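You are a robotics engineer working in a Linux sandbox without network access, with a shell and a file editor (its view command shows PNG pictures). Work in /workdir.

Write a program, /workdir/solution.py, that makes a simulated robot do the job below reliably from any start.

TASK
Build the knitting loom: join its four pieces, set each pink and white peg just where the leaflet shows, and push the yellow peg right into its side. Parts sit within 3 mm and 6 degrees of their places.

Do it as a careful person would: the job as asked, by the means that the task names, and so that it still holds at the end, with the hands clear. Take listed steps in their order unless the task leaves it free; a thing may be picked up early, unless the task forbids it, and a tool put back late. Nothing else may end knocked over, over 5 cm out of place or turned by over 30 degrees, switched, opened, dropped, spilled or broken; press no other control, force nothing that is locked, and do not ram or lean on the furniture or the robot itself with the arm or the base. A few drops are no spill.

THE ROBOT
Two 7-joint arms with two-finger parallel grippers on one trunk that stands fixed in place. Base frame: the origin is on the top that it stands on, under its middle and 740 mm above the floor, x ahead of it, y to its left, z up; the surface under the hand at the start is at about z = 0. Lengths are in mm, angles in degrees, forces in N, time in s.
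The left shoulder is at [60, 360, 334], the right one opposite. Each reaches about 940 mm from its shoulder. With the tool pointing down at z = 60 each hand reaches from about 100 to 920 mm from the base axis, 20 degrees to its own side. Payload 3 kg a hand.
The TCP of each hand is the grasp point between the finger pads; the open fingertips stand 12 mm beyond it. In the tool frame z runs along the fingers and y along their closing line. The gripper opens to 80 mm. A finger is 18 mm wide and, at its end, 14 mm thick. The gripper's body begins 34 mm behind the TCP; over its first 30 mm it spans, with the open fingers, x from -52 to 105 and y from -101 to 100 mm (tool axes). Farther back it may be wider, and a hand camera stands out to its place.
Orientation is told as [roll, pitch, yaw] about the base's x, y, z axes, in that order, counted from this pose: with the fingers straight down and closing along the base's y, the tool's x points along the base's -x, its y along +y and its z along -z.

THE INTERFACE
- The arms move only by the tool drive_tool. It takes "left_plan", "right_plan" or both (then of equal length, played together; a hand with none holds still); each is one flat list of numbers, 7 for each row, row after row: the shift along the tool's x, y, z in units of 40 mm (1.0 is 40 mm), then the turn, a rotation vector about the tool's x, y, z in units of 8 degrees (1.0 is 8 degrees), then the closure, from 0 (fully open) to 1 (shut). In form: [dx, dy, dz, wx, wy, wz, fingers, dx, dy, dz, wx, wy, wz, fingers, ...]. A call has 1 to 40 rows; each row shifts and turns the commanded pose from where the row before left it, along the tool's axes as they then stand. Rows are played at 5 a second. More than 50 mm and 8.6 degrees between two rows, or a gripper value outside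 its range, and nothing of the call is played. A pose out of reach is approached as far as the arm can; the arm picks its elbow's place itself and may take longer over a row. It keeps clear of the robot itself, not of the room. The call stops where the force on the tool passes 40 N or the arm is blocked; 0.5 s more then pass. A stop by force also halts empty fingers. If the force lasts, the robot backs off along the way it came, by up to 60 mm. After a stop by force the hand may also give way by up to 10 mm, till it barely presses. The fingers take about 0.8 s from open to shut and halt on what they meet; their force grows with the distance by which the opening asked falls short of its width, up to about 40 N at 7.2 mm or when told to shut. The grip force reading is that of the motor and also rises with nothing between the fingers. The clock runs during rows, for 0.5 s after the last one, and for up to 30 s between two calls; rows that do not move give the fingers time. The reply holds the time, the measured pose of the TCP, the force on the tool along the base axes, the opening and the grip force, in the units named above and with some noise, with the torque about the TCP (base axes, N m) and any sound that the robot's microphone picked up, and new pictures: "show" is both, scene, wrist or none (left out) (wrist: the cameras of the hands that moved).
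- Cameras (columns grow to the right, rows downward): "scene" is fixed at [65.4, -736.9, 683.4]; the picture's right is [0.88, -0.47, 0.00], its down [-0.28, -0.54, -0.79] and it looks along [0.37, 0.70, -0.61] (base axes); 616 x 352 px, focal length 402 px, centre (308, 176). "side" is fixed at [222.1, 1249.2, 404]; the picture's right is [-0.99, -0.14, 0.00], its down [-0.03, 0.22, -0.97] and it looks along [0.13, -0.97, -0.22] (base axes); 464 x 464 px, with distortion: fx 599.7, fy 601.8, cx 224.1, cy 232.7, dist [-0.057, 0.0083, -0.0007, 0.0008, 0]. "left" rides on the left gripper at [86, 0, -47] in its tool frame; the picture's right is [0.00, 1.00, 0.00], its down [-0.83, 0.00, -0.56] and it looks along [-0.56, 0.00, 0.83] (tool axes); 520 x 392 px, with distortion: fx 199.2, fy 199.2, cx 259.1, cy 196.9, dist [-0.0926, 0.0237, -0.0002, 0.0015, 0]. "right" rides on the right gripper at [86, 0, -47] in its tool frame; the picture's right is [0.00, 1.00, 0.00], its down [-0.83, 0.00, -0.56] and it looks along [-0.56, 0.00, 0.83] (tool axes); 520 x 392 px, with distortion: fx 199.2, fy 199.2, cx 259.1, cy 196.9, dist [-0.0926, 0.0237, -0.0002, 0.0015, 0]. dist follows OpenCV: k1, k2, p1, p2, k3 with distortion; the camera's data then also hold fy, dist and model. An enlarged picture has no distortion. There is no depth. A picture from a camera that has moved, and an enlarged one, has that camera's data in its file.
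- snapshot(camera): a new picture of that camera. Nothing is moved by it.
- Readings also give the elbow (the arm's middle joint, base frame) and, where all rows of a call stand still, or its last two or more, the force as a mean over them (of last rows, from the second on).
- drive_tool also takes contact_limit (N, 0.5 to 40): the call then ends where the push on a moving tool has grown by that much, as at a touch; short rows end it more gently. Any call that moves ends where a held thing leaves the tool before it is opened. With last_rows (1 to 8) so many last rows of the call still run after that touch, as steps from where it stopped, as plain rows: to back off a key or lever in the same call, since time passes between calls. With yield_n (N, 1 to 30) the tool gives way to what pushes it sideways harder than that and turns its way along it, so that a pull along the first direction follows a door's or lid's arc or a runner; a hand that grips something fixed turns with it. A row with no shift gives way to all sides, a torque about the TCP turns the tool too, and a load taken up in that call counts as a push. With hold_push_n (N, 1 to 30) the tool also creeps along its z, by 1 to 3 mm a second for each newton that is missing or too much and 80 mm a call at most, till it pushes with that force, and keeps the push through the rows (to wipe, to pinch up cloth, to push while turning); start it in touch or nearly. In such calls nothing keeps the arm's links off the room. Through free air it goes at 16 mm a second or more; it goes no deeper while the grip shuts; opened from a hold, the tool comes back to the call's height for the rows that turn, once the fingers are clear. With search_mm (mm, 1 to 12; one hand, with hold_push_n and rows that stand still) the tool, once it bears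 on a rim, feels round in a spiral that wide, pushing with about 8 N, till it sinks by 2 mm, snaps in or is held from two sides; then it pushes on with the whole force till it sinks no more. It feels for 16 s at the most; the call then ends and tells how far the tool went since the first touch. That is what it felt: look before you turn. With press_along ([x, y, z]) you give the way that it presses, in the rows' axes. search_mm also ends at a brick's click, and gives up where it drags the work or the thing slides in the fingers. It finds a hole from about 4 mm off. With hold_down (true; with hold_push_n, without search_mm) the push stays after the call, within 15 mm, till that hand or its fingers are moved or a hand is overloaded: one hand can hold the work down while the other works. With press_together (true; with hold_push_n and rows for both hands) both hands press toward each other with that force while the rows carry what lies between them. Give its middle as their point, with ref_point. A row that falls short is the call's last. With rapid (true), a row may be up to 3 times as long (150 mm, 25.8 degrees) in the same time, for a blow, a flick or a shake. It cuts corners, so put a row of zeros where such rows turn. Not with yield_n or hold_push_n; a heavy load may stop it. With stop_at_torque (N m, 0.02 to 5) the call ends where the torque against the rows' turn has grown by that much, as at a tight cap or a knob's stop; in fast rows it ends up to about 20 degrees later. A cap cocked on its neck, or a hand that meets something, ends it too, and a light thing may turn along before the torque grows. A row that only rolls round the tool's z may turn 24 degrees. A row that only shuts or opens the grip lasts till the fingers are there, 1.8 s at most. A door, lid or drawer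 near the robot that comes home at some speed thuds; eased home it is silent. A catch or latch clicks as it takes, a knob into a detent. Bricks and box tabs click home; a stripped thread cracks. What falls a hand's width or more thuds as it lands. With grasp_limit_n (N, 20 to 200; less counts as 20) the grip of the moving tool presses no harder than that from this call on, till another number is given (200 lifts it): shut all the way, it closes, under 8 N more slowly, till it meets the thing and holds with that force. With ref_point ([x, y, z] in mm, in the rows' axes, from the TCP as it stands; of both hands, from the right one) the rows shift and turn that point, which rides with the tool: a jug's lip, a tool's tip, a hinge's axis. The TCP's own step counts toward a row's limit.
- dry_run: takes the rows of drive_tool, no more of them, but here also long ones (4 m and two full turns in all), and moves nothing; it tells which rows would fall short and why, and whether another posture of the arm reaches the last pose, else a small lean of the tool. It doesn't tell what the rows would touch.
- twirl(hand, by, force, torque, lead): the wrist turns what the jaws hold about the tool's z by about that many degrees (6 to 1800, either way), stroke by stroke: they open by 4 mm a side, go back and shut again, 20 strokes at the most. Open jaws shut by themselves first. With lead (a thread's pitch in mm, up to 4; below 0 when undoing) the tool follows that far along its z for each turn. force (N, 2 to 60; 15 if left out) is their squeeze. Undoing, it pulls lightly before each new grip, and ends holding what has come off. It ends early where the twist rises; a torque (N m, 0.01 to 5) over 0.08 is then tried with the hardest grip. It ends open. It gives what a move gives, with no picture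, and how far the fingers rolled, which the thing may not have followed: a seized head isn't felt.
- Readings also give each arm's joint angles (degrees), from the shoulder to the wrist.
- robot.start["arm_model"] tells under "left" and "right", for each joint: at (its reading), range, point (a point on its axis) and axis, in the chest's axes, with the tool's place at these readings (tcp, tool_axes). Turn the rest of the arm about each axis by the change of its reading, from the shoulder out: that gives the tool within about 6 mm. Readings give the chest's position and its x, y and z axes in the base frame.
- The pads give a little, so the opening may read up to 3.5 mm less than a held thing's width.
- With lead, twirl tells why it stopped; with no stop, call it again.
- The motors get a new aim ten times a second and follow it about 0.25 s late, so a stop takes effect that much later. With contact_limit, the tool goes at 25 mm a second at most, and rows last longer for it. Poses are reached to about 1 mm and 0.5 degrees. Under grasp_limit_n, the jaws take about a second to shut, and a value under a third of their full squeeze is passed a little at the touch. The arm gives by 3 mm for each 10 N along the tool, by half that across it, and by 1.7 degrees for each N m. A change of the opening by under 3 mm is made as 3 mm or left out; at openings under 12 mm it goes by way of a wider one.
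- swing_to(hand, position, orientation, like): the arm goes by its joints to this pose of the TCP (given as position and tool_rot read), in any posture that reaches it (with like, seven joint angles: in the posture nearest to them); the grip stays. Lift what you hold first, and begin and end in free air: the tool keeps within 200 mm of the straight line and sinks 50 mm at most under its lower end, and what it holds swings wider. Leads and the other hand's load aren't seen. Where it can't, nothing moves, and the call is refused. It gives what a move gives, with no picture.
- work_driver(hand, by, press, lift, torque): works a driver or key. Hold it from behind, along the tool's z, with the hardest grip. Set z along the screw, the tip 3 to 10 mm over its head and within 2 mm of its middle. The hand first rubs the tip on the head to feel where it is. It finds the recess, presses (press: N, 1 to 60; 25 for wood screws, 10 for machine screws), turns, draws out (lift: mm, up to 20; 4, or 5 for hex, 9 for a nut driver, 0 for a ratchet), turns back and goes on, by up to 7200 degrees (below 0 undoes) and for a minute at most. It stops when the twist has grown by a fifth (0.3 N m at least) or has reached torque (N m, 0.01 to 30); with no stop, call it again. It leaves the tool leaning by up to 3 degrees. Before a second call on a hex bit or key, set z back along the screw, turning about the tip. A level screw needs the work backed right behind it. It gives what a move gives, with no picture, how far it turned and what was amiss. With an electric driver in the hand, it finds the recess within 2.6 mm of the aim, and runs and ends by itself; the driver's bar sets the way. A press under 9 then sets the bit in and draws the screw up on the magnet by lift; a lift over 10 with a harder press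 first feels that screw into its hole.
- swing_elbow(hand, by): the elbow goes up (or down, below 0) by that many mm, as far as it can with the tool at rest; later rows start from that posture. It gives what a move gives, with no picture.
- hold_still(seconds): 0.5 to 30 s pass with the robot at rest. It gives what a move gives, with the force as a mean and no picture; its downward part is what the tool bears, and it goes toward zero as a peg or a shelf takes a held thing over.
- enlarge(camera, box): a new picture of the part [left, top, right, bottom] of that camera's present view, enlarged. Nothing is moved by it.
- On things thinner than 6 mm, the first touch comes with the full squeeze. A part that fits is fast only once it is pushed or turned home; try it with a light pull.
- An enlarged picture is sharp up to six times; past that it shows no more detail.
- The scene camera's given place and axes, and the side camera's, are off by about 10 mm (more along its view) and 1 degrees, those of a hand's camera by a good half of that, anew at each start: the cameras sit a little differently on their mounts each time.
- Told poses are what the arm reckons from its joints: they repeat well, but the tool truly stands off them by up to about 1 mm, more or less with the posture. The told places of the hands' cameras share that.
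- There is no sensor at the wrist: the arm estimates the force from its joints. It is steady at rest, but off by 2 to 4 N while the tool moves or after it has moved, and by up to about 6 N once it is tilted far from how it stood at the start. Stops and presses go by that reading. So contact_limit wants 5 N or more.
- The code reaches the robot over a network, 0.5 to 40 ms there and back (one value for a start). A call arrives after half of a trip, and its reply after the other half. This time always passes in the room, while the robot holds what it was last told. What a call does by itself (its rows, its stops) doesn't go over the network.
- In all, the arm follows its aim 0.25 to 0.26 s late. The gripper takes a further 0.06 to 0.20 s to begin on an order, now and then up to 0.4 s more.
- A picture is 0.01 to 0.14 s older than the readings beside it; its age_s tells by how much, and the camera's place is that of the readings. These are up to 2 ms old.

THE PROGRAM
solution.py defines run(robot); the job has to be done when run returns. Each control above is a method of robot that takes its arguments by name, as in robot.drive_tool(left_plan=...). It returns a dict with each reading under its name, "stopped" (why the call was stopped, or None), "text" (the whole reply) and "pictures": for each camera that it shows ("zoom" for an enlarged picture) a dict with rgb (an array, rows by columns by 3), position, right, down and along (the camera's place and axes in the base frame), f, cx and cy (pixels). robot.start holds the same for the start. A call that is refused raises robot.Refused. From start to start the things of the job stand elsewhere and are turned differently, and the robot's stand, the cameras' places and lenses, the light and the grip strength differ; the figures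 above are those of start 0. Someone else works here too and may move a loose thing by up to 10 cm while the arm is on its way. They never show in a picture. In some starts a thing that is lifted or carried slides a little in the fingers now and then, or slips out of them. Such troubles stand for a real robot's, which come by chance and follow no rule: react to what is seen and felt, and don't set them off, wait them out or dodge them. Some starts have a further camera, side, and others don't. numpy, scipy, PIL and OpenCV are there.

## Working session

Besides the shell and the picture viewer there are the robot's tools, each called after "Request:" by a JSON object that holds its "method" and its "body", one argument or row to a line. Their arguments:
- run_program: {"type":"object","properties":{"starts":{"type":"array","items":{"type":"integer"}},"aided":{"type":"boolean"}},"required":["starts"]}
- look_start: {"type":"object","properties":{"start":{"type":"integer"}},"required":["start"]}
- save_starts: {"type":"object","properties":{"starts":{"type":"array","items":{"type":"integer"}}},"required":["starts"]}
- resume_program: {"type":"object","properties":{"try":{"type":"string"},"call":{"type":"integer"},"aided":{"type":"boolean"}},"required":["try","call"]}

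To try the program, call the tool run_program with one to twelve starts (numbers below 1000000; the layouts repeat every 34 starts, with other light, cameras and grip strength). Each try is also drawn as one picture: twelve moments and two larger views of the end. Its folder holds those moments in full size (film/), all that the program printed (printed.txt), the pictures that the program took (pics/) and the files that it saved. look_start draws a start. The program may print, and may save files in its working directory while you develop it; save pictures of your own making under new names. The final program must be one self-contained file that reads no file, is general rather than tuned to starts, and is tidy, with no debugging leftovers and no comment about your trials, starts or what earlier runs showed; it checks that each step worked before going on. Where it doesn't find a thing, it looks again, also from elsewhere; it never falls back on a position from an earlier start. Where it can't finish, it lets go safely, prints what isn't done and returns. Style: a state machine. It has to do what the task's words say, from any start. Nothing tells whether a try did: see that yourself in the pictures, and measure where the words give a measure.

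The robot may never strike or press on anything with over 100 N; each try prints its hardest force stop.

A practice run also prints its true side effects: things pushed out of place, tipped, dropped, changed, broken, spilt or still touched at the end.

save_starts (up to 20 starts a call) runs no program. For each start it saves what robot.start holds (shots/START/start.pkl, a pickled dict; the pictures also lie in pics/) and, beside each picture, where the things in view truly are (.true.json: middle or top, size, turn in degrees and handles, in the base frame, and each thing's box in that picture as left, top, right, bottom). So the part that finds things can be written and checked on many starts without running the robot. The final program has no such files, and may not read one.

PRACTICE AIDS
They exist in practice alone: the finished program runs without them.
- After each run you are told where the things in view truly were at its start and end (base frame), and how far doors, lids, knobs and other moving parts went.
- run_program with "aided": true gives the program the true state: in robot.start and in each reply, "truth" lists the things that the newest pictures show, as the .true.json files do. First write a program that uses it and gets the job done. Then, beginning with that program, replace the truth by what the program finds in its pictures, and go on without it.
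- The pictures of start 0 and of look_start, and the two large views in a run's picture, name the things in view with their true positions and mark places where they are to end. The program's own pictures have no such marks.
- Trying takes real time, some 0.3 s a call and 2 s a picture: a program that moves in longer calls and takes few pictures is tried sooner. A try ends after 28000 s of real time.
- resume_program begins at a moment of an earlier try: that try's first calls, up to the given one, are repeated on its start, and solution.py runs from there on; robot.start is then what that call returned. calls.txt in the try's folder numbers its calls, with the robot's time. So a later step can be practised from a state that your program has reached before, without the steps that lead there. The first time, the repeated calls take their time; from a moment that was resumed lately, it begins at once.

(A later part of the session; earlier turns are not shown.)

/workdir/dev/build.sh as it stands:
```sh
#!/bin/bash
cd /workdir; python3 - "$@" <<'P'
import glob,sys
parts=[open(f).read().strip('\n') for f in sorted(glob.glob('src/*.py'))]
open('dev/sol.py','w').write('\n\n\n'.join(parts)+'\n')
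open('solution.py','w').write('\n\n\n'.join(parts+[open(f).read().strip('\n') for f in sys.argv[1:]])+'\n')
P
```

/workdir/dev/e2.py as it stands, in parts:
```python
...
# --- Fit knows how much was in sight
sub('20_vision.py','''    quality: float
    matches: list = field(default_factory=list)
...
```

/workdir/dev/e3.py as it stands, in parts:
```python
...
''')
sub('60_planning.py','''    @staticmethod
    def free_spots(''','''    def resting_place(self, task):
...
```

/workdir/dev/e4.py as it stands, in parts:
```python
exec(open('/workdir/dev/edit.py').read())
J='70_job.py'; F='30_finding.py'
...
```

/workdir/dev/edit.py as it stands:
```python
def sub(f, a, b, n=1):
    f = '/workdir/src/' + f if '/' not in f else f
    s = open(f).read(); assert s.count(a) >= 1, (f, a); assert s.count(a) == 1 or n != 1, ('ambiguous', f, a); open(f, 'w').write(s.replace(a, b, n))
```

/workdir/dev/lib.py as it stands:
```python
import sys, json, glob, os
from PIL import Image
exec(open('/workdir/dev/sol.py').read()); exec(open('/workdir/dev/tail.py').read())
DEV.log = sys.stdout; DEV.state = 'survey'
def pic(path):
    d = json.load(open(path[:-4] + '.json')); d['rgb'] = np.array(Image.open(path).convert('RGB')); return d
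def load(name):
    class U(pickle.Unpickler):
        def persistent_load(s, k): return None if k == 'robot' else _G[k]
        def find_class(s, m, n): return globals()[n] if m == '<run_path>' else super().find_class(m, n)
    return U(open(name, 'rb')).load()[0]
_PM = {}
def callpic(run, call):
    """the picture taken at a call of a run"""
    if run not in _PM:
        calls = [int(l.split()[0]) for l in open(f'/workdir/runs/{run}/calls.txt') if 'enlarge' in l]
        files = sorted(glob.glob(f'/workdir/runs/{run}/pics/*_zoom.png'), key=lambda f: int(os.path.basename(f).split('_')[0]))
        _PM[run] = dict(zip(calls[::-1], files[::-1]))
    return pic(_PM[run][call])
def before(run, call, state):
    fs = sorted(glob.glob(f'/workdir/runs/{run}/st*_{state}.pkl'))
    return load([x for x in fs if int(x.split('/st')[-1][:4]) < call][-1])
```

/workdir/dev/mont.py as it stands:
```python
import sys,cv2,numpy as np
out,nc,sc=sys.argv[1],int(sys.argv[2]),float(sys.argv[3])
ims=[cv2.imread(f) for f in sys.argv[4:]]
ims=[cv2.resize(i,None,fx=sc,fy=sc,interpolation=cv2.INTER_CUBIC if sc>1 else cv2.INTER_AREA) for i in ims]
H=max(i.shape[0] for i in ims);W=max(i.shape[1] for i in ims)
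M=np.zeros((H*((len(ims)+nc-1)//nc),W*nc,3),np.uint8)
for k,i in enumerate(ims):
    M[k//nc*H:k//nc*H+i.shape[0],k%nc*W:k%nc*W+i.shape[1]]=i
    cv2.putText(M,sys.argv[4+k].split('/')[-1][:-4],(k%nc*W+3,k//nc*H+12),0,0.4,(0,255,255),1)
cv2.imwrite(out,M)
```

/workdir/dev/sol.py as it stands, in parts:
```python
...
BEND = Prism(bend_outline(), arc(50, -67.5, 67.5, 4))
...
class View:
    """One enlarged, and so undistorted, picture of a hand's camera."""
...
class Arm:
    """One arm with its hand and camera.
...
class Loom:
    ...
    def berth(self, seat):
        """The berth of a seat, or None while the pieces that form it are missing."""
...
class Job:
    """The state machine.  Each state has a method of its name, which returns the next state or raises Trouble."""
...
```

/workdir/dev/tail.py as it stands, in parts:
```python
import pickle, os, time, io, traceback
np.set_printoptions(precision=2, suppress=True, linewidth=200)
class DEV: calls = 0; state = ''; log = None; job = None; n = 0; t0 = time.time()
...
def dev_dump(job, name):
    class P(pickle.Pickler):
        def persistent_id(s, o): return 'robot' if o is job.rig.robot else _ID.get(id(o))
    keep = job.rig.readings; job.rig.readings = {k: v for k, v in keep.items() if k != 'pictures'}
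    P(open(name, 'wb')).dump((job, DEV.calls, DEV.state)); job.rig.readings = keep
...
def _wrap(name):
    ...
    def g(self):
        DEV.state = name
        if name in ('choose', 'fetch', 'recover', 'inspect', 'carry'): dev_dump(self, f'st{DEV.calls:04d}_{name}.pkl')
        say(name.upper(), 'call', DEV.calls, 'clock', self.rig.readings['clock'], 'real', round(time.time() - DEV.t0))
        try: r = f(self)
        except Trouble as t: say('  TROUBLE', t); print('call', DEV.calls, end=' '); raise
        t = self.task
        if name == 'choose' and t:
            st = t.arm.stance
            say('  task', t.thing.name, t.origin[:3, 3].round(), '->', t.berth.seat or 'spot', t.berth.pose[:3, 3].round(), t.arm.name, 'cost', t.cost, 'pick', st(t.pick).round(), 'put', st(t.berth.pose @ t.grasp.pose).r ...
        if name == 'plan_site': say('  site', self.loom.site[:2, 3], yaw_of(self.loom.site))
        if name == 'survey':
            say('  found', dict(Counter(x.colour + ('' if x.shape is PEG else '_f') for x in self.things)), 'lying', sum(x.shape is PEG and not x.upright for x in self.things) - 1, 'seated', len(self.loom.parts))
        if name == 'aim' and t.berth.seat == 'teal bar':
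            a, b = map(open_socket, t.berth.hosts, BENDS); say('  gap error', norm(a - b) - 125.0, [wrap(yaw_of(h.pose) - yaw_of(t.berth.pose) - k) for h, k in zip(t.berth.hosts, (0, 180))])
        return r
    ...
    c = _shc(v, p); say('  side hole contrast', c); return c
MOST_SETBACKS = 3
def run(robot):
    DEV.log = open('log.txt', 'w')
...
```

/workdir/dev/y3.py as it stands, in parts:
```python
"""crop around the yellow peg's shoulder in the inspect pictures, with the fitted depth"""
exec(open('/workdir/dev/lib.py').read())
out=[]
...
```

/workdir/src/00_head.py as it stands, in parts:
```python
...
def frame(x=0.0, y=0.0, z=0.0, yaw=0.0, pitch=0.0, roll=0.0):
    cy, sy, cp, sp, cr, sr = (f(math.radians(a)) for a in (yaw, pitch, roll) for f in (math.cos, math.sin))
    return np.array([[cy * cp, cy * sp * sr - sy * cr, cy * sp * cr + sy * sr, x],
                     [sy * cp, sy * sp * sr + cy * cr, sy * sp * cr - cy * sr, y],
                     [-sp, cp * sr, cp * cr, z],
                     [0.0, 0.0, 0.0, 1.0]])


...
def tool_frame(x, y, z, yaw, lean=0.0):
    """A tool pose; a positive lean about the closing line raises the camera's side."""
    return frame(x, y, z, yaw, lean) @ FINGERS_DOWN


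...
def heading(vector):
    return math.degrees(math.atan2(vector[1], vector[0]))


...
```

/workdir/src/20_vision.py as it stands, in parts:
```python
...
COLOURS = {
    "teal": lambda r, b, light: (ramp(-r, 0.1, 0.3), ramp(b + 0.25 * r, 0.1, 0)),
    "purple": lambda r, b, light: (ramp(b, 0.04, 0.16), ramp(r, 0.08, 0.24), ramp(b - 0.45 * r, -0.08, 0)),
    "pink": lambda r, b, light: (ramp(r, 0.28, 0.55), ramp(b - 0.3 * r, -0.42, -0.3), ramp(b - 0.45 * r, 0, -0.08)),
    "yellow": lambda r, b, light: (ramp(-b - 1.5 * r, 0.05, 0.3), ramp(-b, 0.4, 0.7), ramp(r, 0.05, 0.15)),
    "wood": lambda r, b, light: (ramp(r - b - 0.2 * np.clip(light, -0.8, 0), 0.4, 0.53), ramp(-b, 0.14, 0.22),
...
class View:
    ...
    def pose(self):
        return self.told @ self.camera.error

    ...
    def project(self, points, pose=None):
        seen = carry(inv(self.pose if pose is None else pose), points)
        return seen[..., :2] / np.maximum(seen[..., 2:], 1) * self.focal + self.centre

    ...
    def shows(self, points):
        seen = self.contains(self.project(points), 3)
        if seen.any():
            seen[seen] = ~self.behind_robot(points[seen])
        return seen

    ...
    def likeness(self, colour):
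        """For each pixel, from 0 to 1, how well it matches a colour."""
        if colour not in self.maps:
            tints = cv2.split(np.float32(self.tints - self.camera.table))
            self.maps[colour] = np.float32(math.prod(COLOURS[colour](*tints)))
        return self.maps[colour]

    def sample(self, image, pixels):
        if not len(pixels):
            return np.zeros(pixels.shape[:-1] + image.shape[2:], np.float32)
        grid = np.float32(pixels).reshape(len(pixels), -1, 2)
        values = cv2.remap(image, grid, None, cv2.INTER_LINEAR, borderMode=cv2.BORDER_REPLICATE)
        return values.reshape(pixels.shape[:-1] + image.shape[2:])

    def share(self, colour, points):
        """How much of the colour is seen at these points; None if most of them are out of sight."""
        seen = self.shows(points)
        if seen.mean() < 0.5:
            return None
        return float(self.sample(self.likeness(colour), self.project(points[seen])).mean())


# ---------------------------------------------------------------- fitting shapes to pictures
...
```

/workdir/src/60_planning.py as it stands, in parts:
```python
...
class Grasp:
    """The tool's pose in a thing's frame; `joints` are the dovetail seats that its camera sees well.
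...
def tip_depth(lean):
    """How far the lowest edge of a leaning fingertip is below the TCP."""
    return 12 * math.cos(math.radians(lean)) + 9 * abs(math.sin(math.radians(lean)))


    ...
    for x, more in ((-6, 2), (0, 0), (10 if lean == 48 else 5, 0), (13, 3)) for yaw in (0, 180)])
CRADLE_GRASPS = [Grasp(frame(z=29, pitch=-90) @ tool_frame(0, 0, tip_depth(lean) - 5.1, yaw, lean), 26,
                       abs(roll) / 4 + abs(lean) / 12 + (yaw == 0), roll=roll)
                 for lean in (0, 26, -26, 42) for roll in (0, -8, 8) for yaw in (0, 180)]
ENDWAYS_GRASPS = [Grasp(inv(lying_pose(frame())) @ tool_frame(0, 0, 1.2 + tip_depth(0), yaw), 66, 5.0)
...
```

```bash
cd /workdir && python3 - <<'E'
s=open('dev/tail.py').read()
s=s.replace('''MOST_SETBACKS = 3
''','''_picture = Arm.picture
def picture(self, box):
    v = _picture(self, box); v.call = DEV.calls; return v
Arm.picture = picture
_sweep = Job.sweep
def sweep(self, shift):
    views = _sweep(self, shift)
    self.dev_views = [(v.call, v.camera, v.reading, v.width, v.robot_balls) for v in views]
    dev_dump(self, f'st{DEV.calls:04d}_swept.pkl'); del self.dev_views
    return views
Job.sweep = sweep
MOST_SETBACKS = 3
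''')
s=s.replace("""'seated', len(self.loom.parts))""","""'seated', len(self.loom.parts), 'MB', resource.getrusage(0).ru_maxrss // 1024)""").replace('import pickle,','import resource, pickle,')
open('dev/tail.py','w').write(s)
s=open('dev/lib.py').read()
s+='''def swept(run, k=-1):
    """the job and the views of a sweep"""
    j = load(sorted(glob.glob(f'/workdir/runs/{run}/st*_swept.pkl'))[k])
    return j, [View(callpic(run, c), *rest) for c, *rest in j.dev_views]
'''
open('dev/lib.py','w').write(s)
E
bash dev/build.sh dev/tail.py; echo "/workdir/runs/051_start126/st0113_recover.pkl 1" > dev/resume.txt
```

```text
(no output)
```

Request:
{"method": "resume_program", "body": {
  "try": "051_start126",
  "call": 113
}}

```text
start 126: the program ran to its end; ended at 286 s after 81 calls; force stops 0; side effects: none; picture: runs/052_start126/film.png
truly, at the start (base frame, mm): knitting loom bar middle [409.0, 32.0, 11.0], turned 167.0 degrees; knitting loom bar middle [381.0, 181.0, 11.0], turned -12.0 degrees; knitting loom bend middle [204.0, 127.0, 11.0], turned -78.0 degrees; knitting loom bend middle [181.0, -5.0, 11.0], turned -174.0 degrees; loom peg middle [259.0, 416.0, 26.0], turned -149.0 degrees; loom peg middle [330.0, 328.0, 36.0], turned -94.0 degrees; loom peg middle [377.0, 369.0, 36.0], turned -94.0 degrees; loom peg middle [374.0, 325.0, 36.0], turned -94.0 degrees; loom peg middle [421.0, 366.0, 36.0], turned -94.0 degrees; loom peg middle [418.0, 322.0, 36.0], turned -94.0 degrees; loom peg middle [465.0, 363.0, 36.0], turned -94.0 degrees; loom peg middle [97.0, -161.0, 26.0], turned 172.0 degrees; loom peg middle [187.0, -203.0, 26.0], turned -86.0 degrees; loom peg middle [308.0, -120.0, 36.0], turned -79.0 degrees;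 loom peg middle [286.0, -260.0, 26.0], turned -77.0 degrees; loom peg middle [351.0, -112.0, 36.0], turned -79.0 degrees
truly, at the end (base frame, mm): knitting loom bar middle [498.0, -296.0, 11.0], turned -180.0 degrees; knitting loom bar middle [381.0, 181.0, 11.0], turned -12.0 degrees; knitting loom bend middle [587.0, -346.0, 11.0], turned 0.0 degrees; knitting loom bend middle [407.0, -346.0, 11.0], turned 180.0 degrees; loom peg middle [259.0, 416.0, 26.0], turned -149.0 degrees; loom peg middle [330.0, 328.0, 36.0], turned -94.0 degrees; loom peg middle [377.0, 369.0, 36.0], turned -94.0 degrees; loom peg middle [374.0, 325.0, 36.0], turned -94.0 degrees; loom peg middle [421.0, 366.0, 36.0], turned -94.0 degrees; loom peg middle [418.0, 322.0, 36.0], turned -94.0 degrees; loom peg middle [465.0, 363.0, 36.0], turned -94.0 degrees; loom peg middle [97.0, -161.0, 26.0], turned 172.0 degrees; loom peg middle [187.0, -203.0, 26.0], turned -86.0 degrees; loom peg middle [308.0, -120.0, 36.0], turned -79.0 degrees; loom peg middle [286.0, -260.0, 26.0], turned -77.0 degrees; loom peg middle [351.0, -112.0, 36.0], turned -79.0 degrees
Not done: teal bar, pink peg 1, white peg 1, pink peg 2, white peg 2, pink peg 3, white peg 3, pink peg 4, white peg 4, pink peg 5, white peg 5, pink peg 6, white peg 6, pink peg 7, white peg 7, yellow peg
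tasks 4 setbacks 0 calls 194 clock 285.8 real 170
```

```bash
cd /workdir && grep -v ' fit ' runs/052_start126/log.txt | cut -c1-160 | head -12; grep -B3 -A22 'task teal bend .*left bend' runs/051_start122/log.txt | cut -c1-230 | tail -24; r=runs/051_start122; ls $r/film; python3 dev/mont.py /tmp/a.png 3 0.6 $r/d0108* $r/d0111* $r/d0116* $r/film/04* $r/film/11*  runs/051_start129/film/11*
```

```text
RECOVER call 113 clock 188.5 real 84
SURVEY call 116 clock 192.1 real 85
  found {'teal_f': 3, 'wood_f': 3, 'purple_f': 1, 'pink': 7, 'white': 7, 'yellow': 1} lying 0 seated 2 MB 504
CHOOSE call 167 clock 226.2 real 136
  task teal bend [235.  24.   0.] -> right bend [ 439. -345.    0.] left cost 0.87 pick [-67. 337.  14. -55.  -0.   0.] put [-62. 751.  14. -88.  -0.   0.]
FETCH call 168 clock 226.2 real 142
CARRY call 176 clock 262.2 real 149
AIM call 177 clock 266.5 real 153
ENTER call 178 clock 266.5 real 154
    meas [-0.03 -1.1  24.25  0.52 -0.99  0.23] F [ 2.  -1.   0.2] w 30.8
    meas [-0.04 -0.04 24.85  0.21  0.06  0.15] F [ 1.6 -1.  -0.2] w 30.8
    meas [-1.06 -0.11 13.75  0.22  1.02  0.6 ] F [ 1.9 -0.1  0.8] w 30.8
CHOOSE call 104 clock 161.7 real 369
  task teal bend [ 347. -480.    0.] -> left bend [391. 245.  -0.] right cost 0.55 pick [-15. 337.  14. -35.  -0.   0.] put [ 65. 679.  14.  10.   0.   0.]
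FETCH call 107 clock 168.2 real 376
      fit 110 P teal r 6 q 0.94 n 266 [ 0.07  1.48 -0.29] [0.19 0.2  0.05]
      fit 113 P teal r 3 q 0.8 n 177 [-0.19 -0.11 -0.41] [-0.09  0.01 -0.15]
CARRY call 114 clock 179.2 real 391
AIM call 115 clock 187.6 real 400
      fit 116 P teal r 2 q 0.09 n 178 [-0.41 -0.14  0.19] [0.41 0.45 0.1 ]
      fit 116 P teal r 2 q 0.07 n 179 [0.5  0.55 0.67] [-0.29  0.63 -0.06]
      fit 116 P teal r 2 q 0.07 n 176 [ 0.09  0.14 -0.63] [ 0.55  0.82 -0.31]
      fit 116 P teal r 2 q 0.06 n 194 [ 0.27  0.26 -0.47] [-0.21 -0.1  -0.1 ]
      fit 116 P teal r 9 q 0.16 n 193 [ 7.77  1.42 -2.59] [-1.64  5.   -0.48]
  TROUBLE the teal bend is not seen in the hand
RECOVER call 116 clock 187.6 real 401
    ! 118 drive_tool stopped in row 36 (right hand): the force on the tool passed its limit at 40 N (the readin  [([389.0, -446.4, 65.6], [-0.6, 0.5, 4.6])]
    ! 119 drive_tool stopped in row 2 (right hand): the force on the tool changed by as much as was asked; the   [([388.8, -446.7, 66.3], [0.7, 0.7, 1.1])]
SURVEY call 122 clock 202.1 real 416
  found {'teal_f': 2, 'wood_f': 3, 'purple_f': 1, 'pink': 7, 'white': 7, 'yellow': 1} lying 1 seated 2
SURVEY call 173 clock 232.8 real 592
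  found {'teal_f': 2, 'wood_f': 3, 'purple_f': 1, 'pink': 7, 'white': 7, 'yellow': 1} lying 1 seated 2
CHOOSE call 222 clock 288.7 real 651
  TROUBLE no teal bend is to be seen
RECOVER call 222 clock 288.7 real 651
SURVEY call 222 clock 288.7 real 651
00_0s.png
01_19s.png
02_63s.png
03_98s.png
04_119s.png
05_147s.png
06_174s.png
07_208s.png
08_263s.png
09_311s.png
10_379s.png
11_433s.png[ WARN:0@0.009] global loadsave.cpp:275 findDecoder imread_('runs/051_start122/d0108*'): can't open/read file: check file path/integrity
[ WARN:0@0.009] global loadsave.cpp:275 findDecoder imread_('runs/051_start122/d0111*'): can't open/read file: check file path/integrity
Traceback (most recent call last):
  File "/workdir/dev/mont.py", line 4, in <module>
    ims=[cv2.resize(i,None,fx=sc,fy=sc,interpolation=cv2.INTER_CUBIC if sc>1 else cv2.INTER_AREA) for i in ims]
         ~~~~~~~~~~^^^^^^^^^^^^^^^^^^^^^^^^^^^^^^^^^^^^^^^^^^^^^^^^^^^^^^^^^^^^^^^^^^^^^^^^^^^^^^
cv2.error: OpenCV(4.12.0) /io/opencv/modules/imgproc/src/resize.cpp:4208: error: (-215:Assertion failed) !ssize.empty() in function 'resize'
```

View /tmp/a.png

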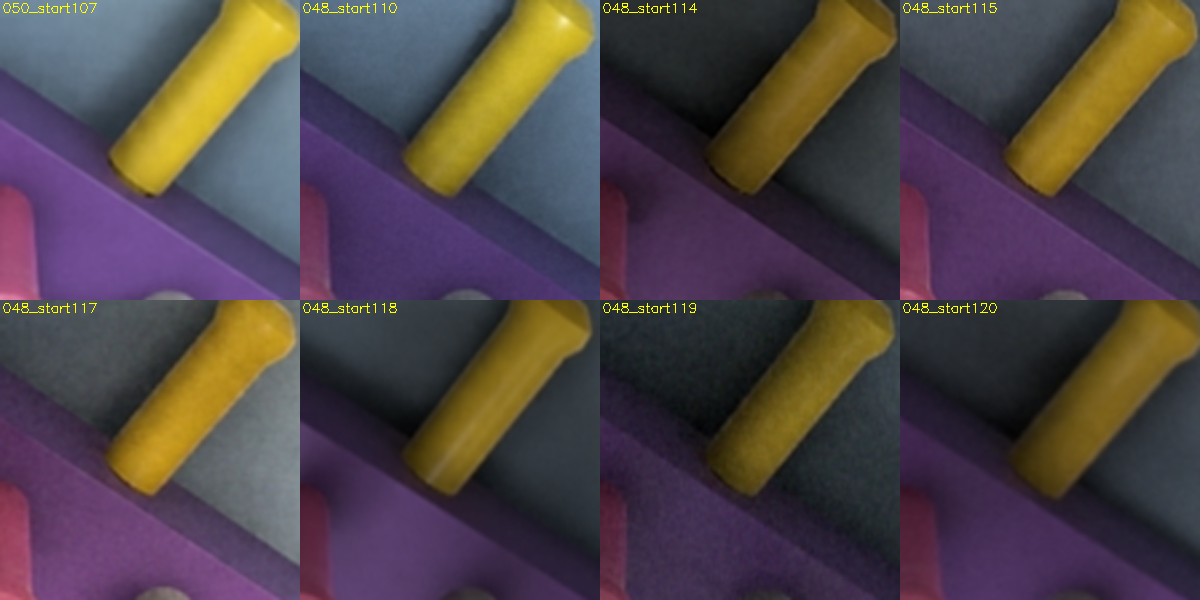

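```bash
cd /workdir && r=runs/051_start122; python3 dev/mont.py /tmp/a.png 3 0.6 $r/d0110* $r/d0113* $r/d0116*; python3 dev/mont.py /tmp/b.png 2 1.0 $r/film/11* runs/051_start129/film/11*; python3 -c "
import cv2,numpy as np
a,b=cv2.imread('/tmp/a.png'),cv2.imread('/tmp/b.png'); w=max(a.shape[1],b.shape[1])
cv2.imwrite('/tmp/a.png',np.vstack([np.pad(x,((0,0),(0,w-x.shape[1]),(0,0))) for x in (a,b)]))"
```

```text
(no output)
```

View /tmp/a.png

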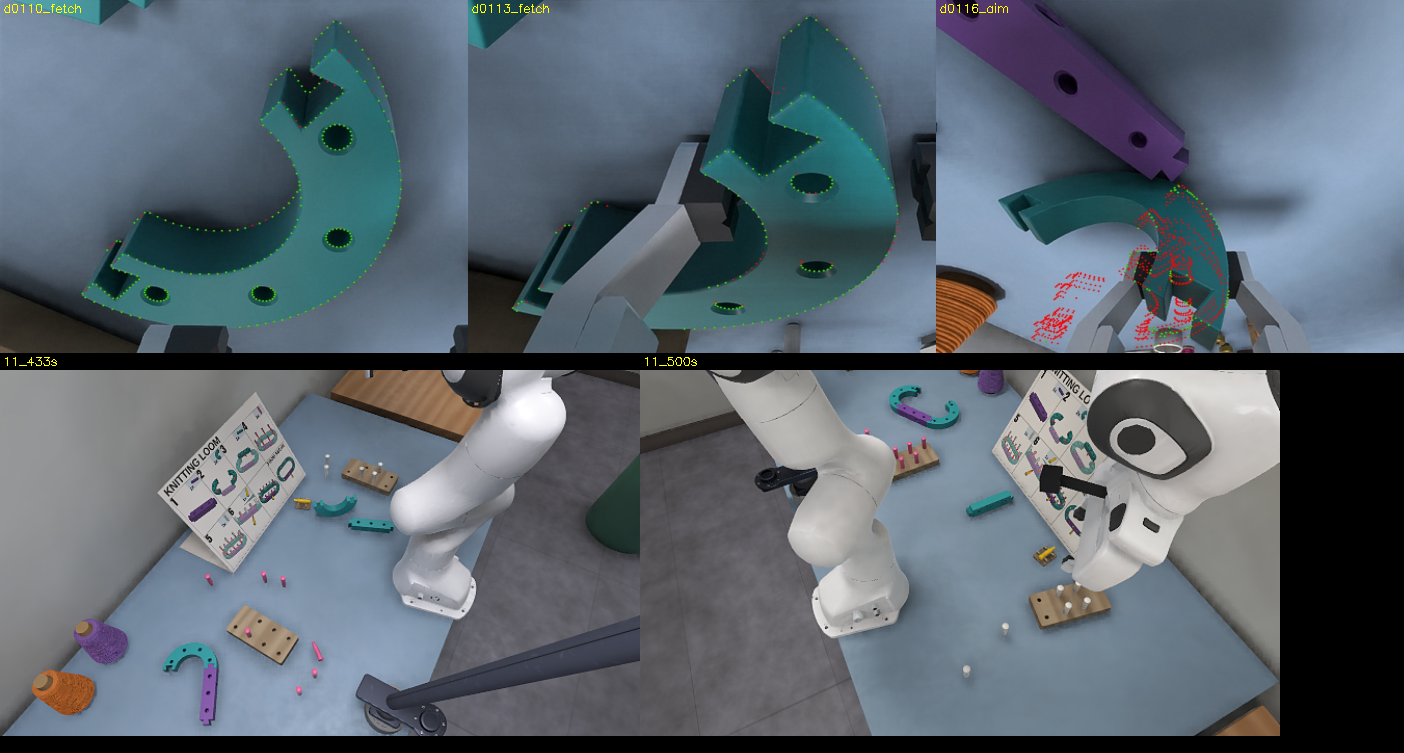

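```bash
cd /workdir
for s in 123 133 134; do grep -A9 'task yellow' runs/051_start$s/log.txt | grep -v 'r 6 q 0\.[2-5]\|RECOVER\|SURVEY\|TROUBLE\|FETCH' | sed 's/stopped in row.*commanded/../' | cut -c1-170 | head -14; done; grep -B8 -A3 'out of reach' runs/051_start134/log.txt | cut -c1-200; ls runs/051_start1{23,33,34}/d0{54,55,62,63}*fetch.jpg 2>/dev/null
```

```text
  task yellow peg [ 438. -581.   16.] -> yellow peg [413. 176.  11.] right cost 4.07 pick [-30. 409.  23.  -1.  -0.   0.] put [ 55. 667.  17. 152.  -0.  -0.]
      fit 541 T yellow r 6 q 1.0 n 136 [-0.24  0.85 -0.19] [0.35 0.53 0.06]
      fit 541 T yellow r 6 q 1.0 n 136 [-0.24  0.85 -0.19] [0.35 0.53 0.06]
      fit 544 T yellow r 3 q 1.0 n 115 [-0.42  0.2   0.18] [ 0.06  0.05 -0.04]
    ! 545 drive_tool stopped in row 2 (right hand): the force on the tool changed by as much as was asked; the   [([412.6, -565.1, 28.1], [-0.3, -2.1, 1.2])]
--
  task yellow peg [ 438. -581.   16.] -> yellow peg [413. 176.  11.] right cost 4.53 pick [-30. 408.  23. 179.  -0.  -0.] put [ 55. 668.  18. -27.  -0.   0.]
      fit 603 T yellow r 6 q 0.99 n 138 [ 1.04  0.14 -0.03] [-0.08 -0.09  0.25]
      fit 603 T yellow r 6 q 0.99 n 138 [ 1.04  0.14 -0.03] [-0.08 -0.09  0.25]
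      fit 606 T yellow r 3 q 0.93 n 120 [ 0.12  0.03 -0.02] [-0.17 -0.2  -0.03]
      fit 608 T yellow r 3 q 0.94 n 113 [ 0.36 -0.11  0.33] [-0.09 -0.12  0.01]
CARRY call 610 clock 838.8 real 1113
AIM call 611 clock 846.9 real 1118
      fit 612 T yellow r 2 q 1.0 n 55 [-0.03 -0.01  0.15] [ 0.01 -0.43  0.05]
  task yellow peg [ 486. -159.   15.] -> yellow peg [309.  19.  11.] right cost 4.01 pick [ 26. 444.  23. -15.   1.  -0.] put [ 53. 464.  18. 111.  -0.   0.]
      fit 548 T yellow r 6 q 1.0 n 130 [-0.95 -0.06  1.  ] [ 0.08 -0.44 -0.28]
      fit 548 T yellow r 6 q 1.0 n 130 [-0.95 -0.06  1.  ] [ 0.08 -0.44 -0.28]
      fit 551 T yellow r 3 q 1.0 n 102 [-0.23  0.1  -0.28] [ 0.08 -0.52  0.05]
    ! 552 drive_tool stopped in row 2 (right hand): the force on the tool changed by as much as was asked; the   [([457.5, -164.6, 28.3], [0.7, -1.0, 1.3])]
--
  task yellow peg [ 487. -159.   16.] -> yellow peg [310.  19.  11.] left cost 4.21 pick [-53. 658.  23.  64.  -0.   0.] put [ -51.  445.   18. -144.   -0.   -0.]
      fit 610 T yellow r 6 q 1.0 n 134 [-0.83  0.59 -0.64] [-0.13  0.64 -0.07]
      fit 610 T yellow r 6 q 1.0 n 134 [-0.83  0.59 -0.64] [-0.13  0.64 -0.07]
      fit 613 T yellow r 3 q 1.0 n 113 [-0.08  0.05  0.21] [ 0.06 -0.17 -0.01]
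      fit 615 T yellow r 3 q 1.0 n 101 [-0.59  0.    0.13] [ 0.05 -0.06 -0.14]
CARRY call 616 clock 810.0 real 1060
AIM call 617 clock 817.1 real 1065
      fit 618 T yellow r 2 q 1.0 n 63 [-0.12 -0.02 -0.12] [-0.06 -0.06  0.01]
  task yellow peg [ 492. -258.   17.] -> yellow peg [392. 511.  11.] left cost 4.79 pick [-57. 753.  24.  89.   0.   0.] put [ 25. 336.  18. -10.  -0.  -0.]
      fit 626 T yellow r 6 q 1.0 n 131 [-0.55  0.36  0.13] [-0.11  0.18  0.12]
      fit 626 T yellow r 6 q 1.0 n 131 [-0.55  0.36  0.13] [-0.11  0.18  0.12]
      fit 629 T yellow r 3 q 1.0 n 112 [-0.88 -0.44 -0.23] [ 0.13 -0.22 -0.02]
    ! 630 drive_tool stopped in row 2 (left hand): the force on the tool changed by as much as was asked; the c  [([467.2, -274.0, 28.4], [0.2, -1.2, 1.8])]
--
  task yellow peg [ 492. -259.   17.] -> yellow peg [393. 512.  11.] left cost 5.43 pick [-57. 753.  24. -91.   1.  -0.] put [  25.  338.   18. -189.   -0.    0.]
      fit 689 T yellow r 6 q 1.0 n 135 [0.78 1.21 0.1 ] [ 0.02 -0.   -0.14]
      fit 689 T yellow r 6 q 1.0 n 135 [0.78 1.21 0.1 ] [ 0.02 -0.   -0.14]
      fit 692 T yellow r 3 q 1.0 n 116 [ 0.17  0.05 -0.46] [-0.03  0.04  0.06]
      fit 694 T yellow r 3 q 1.0 n 113 [ 1.13 -1.68  0.11] [-0.05  0.1  -0.04]
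CARRY call 695 clock 949.0 real 1193
AIM call 696 clock 957.4 real 1197
      fit 697 T yellow r 2 q 0.95 n 56 [-0.29  0.08  0.3 ] [-0.01 -0.22 -0.07]
  seated white peg 7 misfit 1.4 [-0.02  0.04  1.4 ]
CHOOSE call 523 clock 728.6 real 1010
    dry left hand would fall short: row 16, 17, 18 (row 16: the arm would meet the other arm; short by 147.0 mm and 0.0 degrees; another posture of the arm reaches the last pose)
  task white peg [ 313. -402.   10.] -> white peg 3 [481. 447.   9.] left cost 8.1 pick [ -72.  803.   51. -189.   30.   -0.] put [  12.  430.   50. -162.   30.    0.]
FETCH call 528 clock 736.2 real 1017
      fit 532 T white r 6 q 1.0 n 64 [-0.91  1.69  0.19] [ 0.05 -0.03  0.  ]
      fit 535 T white r 3 q 0.99 n 77 [-0.46 -0.76  0.22] [ 0.31 -0.31 -0.  ]
CARRY call 537 clock 755.6 real 1026
  TROUBLE the left hand did not arrive: out of reach
RECOVER call 539 clock 758.7 real 1028
      fit 544 T white r 3 q 0.91 n 94 [-0.03  0.46  0.09] [-0.33 -0.2   0.22]
      fit 544 T white r 3 q 0.06 n 68 [ 0.14 -0.17  1.38] [-0.17 -0.38 -0.36]
runs/051_start123/d0541_fetch.jpg
runs/051_start123/d0544_fetch.jpg
runs/051_start133/d0548_fetch.jpg
runs/051_start133/d0551_fetch.jpg
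runs/051_start134/d0626_fetch.jpg
runs/051_start134/d0629_fetch.jpg
```

```bash
cd /workdir && cat > /tmp/e.py <<'E'
exec(open('dev/edit.py').read())
sub('60_planning.py','''CRADLE_GRASPS = [Grasp(frame(z=29, pitch=-90) @ tool_frame(0, 0, tip_depth(lean) - 5.1, yaw, lean), 26,
                       abs(roll) / 4 + abs(lean) / 12 + (yaw == 0), roll=roll)
                 for lean in (0, 26, -26, 42) for roll in (0, -8, 8) for yaw in (0, 180)]''',
'''CRADLE_GRASPS = [Grasp(frame(z=along, pitch=-90) @ tool_frame(0, 0, tip_depth(lean) - 5.1, yaw, lean), 26,
                       cost + abs(roll) / 4 + abs(lean) / 12, roll=roll)
                 for lean in (0, 26, -26, 42) for roll in (0, -8, 8) for yaw, along, cost in ((0, 29.6, 1), (180, 28, 0))]''')
sub('20_vision.py','''            self.maps[colour] = np.float32(math.prod(COLOURS[colour](*tints)))
        return self.maps[colour]
''','''            self.maps[colour] = np.uint8(255.5 * math.prod(COLOURS[colour](*tints)))
        return self.maps[colour] * np.float32(1 / 255)
''')
sub('20_vision.py','''
    def share(self, colour, points):
        """How much of the colour is seen at these points; None if most of them are out of sight."""
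        seen = self.shows(points)
        if seen.mean() < 0.5:
            return None
        return float(self.sample(self.likeness(colour), self.project(points[seen])).mean())
''','')
E
python3 /tmp/e.py; bash dev/build.sh dev/tail.py; cat src/00_head.py | sed -n 1,111p; cat > /tmp/t.py <<'E'
exec(open('/workdir/dev/lib.py').read())
C=Counter()
for f in sorted(glob.glob('/workdir/runs/0[45][128]*/st*_carry.pkl')):
    if int(f.split('/st')[-1][:4])>260: continue
    try: t=load(f).task
    except Exception as e: continue
    if t.thing.shape is BEND and t.berth.seat: C[abs(round(heading(t.grasp.pose[:3,3])))]+=1
print(C)
E
python3 /tmp/t.py; echo "/workdir/runs/051_start129/st0228_recover.pkl 0" > dev/resume.txt
```

```text
"""Builds the knitting loom with two arms.  Lengths are in mm, angles in degrees, forces in N.

The hand cameras map the table and are calibrated on the fingers and the pieces.  A state machine then
lays the purple bar on a free spot, lowers the two bends and the teal bar onto their dovetails, sets the
pink and the white pegs and pushes the yellow peg in.  Every step is aimed and checked by camera.
"""
import itertools
import math
from collections import Counter
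from dataclasses import dataclass, replace
from enum import Enum, auto
from functools import cached_property

import cv2
import numpy as np
from numpy.linalg import inv
from scipy.optimize import least_squares
from scipy.spatial import cKDTree
from scipy.spatial.transform import Rotation


# ---------------------------------------------------------------- poses (4 x 4 matrices)

def frame(x=0.0, y=0.0, z=0.0, yaw=0.0, pitch=0.0, roll=0.0):
    cy, sy, cp, sp, cr, sr = (f(math.radians(a)) for a in (yaw, pitch, roll) for f in (math.cos, math.sin))
    return np.array([[cy * cp, cy * sp * sr - sy * cr, cy * sp * cr + sy * sr, x],
                     [sy * cp, sy * sp * sr + cy * cr, sy * sp * cr - cy * sr, y],
                     [-sp, cp * sr, cp * cr, z],
                     [0.0, 0.0, 0.0, 1.0]])


FINGERS_DOWN = frame(pitch=180)


def tool_frame(x, y, z, yaw, lean=0.0):
    """A tool pose; a positive lean about the closing line raises the camera's side."""
    return frame(x, y, z, yaw, lean) @ FINGERS_DOWN


def twist(six):
    """The pose made of a shift and a rotation vector."""
    pose = np.eye(4)
    pose[:3, :3] = cv2.Rodrigues(np.radians(np.asarray(six[3:], float)))[0]
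    pose[:3, 3] = six[:3]
    return pose


def untwist(pose):
    return np.r_[pose[:3, 3], Rotation.from_matrix(pose[:3, :3]).as_rotvec(degrees=True)]


def carry(pose, points):
    return np.asarray(points, float) @ pose[:3, :3].T + pose[:3, 3]


def shifted(pose, by):
    moved = pose.copy()
    moved[:3, 3] += by
    return moved


def raised(pose, by):
    return shifted(pose, (0, 0, by))


def heading(vector):
    return math.degrees(math.atan2(vector[1], vector[0]))


def yaw_of(pose):
    return heading(pose[:2, 0])


def wrap(angle):
    return (angle + 180) % 360 - 180


def norm(vector):
    return float(np.linalg.norm(vector))


def angle_between(a, b):
    return math.degrees(math.atan2(norm(np.cross(a, b)), np.dot(a, b)))


def apart(a, b):
    """The horizontal distance between two poses."""
    return norm(a[:2, 3] - b[:2, 3])


def levelled(pose, z=0.0):
    return frame(pose[0, 3], pose[1, 3], z, yaw_of(pose))


def cube(middle, half):
    return box_corners([(-half, half)] * 3) + middle


def box_corners(box):
    return np.array(list(itertools.product(*box)), float)


def box_distance(points, boxes):
    """Signed distances (points by boxes) to boxes given as ((x0, x1), (y0, y1), (z0, z1))."""
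    boxes = np.asarray(boxes, float)
    beyond = np.abs(points[:, None] - boxes.mean(2)) - (boxes[:, :, 1] - boxes[:, :, 0]) / 2
    return np.sqrt((np.maximum(beyond, 0) ** 2).sum(2)) + np.minimum(beyond.max(2), 0)


def ramp(value, zero, one):
    return np.clip((value - zero) / (one - zero), 0, 1)
Counter({30: 30, 45: 13, 15: 4, 60: 3})
```

Request:
{"method": "resume_program", "body": {
  "try": "051_start129",
  "call": 228
}}

```text
start 129: the program ran to its end; ended at 352 s after 54 calls; force stops 0; side effects: none; picture: runs/053_start129/film.png
truly, at the start (base frame, mm): knitting loom bar middle [267.0, -272.0, 11.0], turned 149.0 degrees; knitting loom bar middle [421.0, -222.0, 11.0], turned -2.0 degrees; knitting loom bend middle [208.0, -164.0, 11.0], turned 95.0 degrees; knitting loom bend middle [315.0, -430.0, 11.0], turned 103.0 degrees; loom peg middle [209.0, 124.0, 26.0], turned 174.0 degrees; loom peg middle [211.0, -38.0, 36.0], turned -89.0 degrees; loom peg middle [254.0, 7.0, 36.0], turned -89.0 degrees; loom peg middle [255.0, -37.0, 36.0], turned -89.0 degrees; loom peg middle [298.0, 8.0, 36.0], turned -89.0 degrees; loom peg middle [299.0, -36.0, 36.0], turned -89.0 degrees; loom peg middle [342.0, 9.0, 36.0], turned -89.0 degrees; loom peg middle [269.0, -588.0, 26.0], turned -155.0 degrees; loom peg middle [153.0, -633.0, 26.0], turned -112.0 degrees; loom peg middle [420.0, -567.0, 36.0], turned -101.0 degrees; loom peg middle [412.0, -610.0, 36.0], turned -101.0 degrees; loom peg middle [463.0, -575.0, 36.0], turned -101.0 degrees
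truly, at the end (base frame, mm): knitting loom bar middle [377.0, 170.0, 11.0], turned -60.0 degrees; knitting loom bar middle [416.0, -255.0, 15.0], turned 0.0 degrees; knitting loom bend middle [466.0, 117.0, 11.0], turned -60.0 degrees; knitting loom bend middle [375.0, 273.0, 11.0], turned 121.0 degrees; loom peg middle [209.0, 124.0, 26.0], turned 174.0 degrees; loom peg middle [211.0, -38.0, 36.0], turned -89.0 degrees; loom peg middle [254.0, 7.0, 36.0], turned -89.0 degrees; loom peg middle [255.0, -37.0, 36.0], turned -89.0 degrees; loom peg middle [298.0, 8.0, 36.0], turned -89.0 degrees; loom peg middle [299.0, -36.0, 36.0], turned -89.0 degrees; loom peg middle [342.0, 9.0, 36.0], turned -89.0 degrees; loom peg middle [269.0, -588.0, 26.0], turned -155.0 degrees; loom peg middle [153.0, -633.0, 26.0], turned -112.0 degrees; loom peg middle [420.0, -567.0, 36.0], turned -101.0 degrees; loom peg middle [412.0, -610.0, 36.0], turned -101.0 degrees; loom peg middle [463.0, -575.0, 36.0], turned -101.0 degrees
Not done: teal bar, pink peg 1, white peg 1, pink peg 2, white peg 2, pink peg 3, white peg 3, pink peg 4, white peg 4, pink peg 5, white peg 5, pink peg 6, white peg 6, pink peg 7, white peg 7, yellow peg
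tasks 6 setbacks 0 calls 282 clock 352.0 real 192
```

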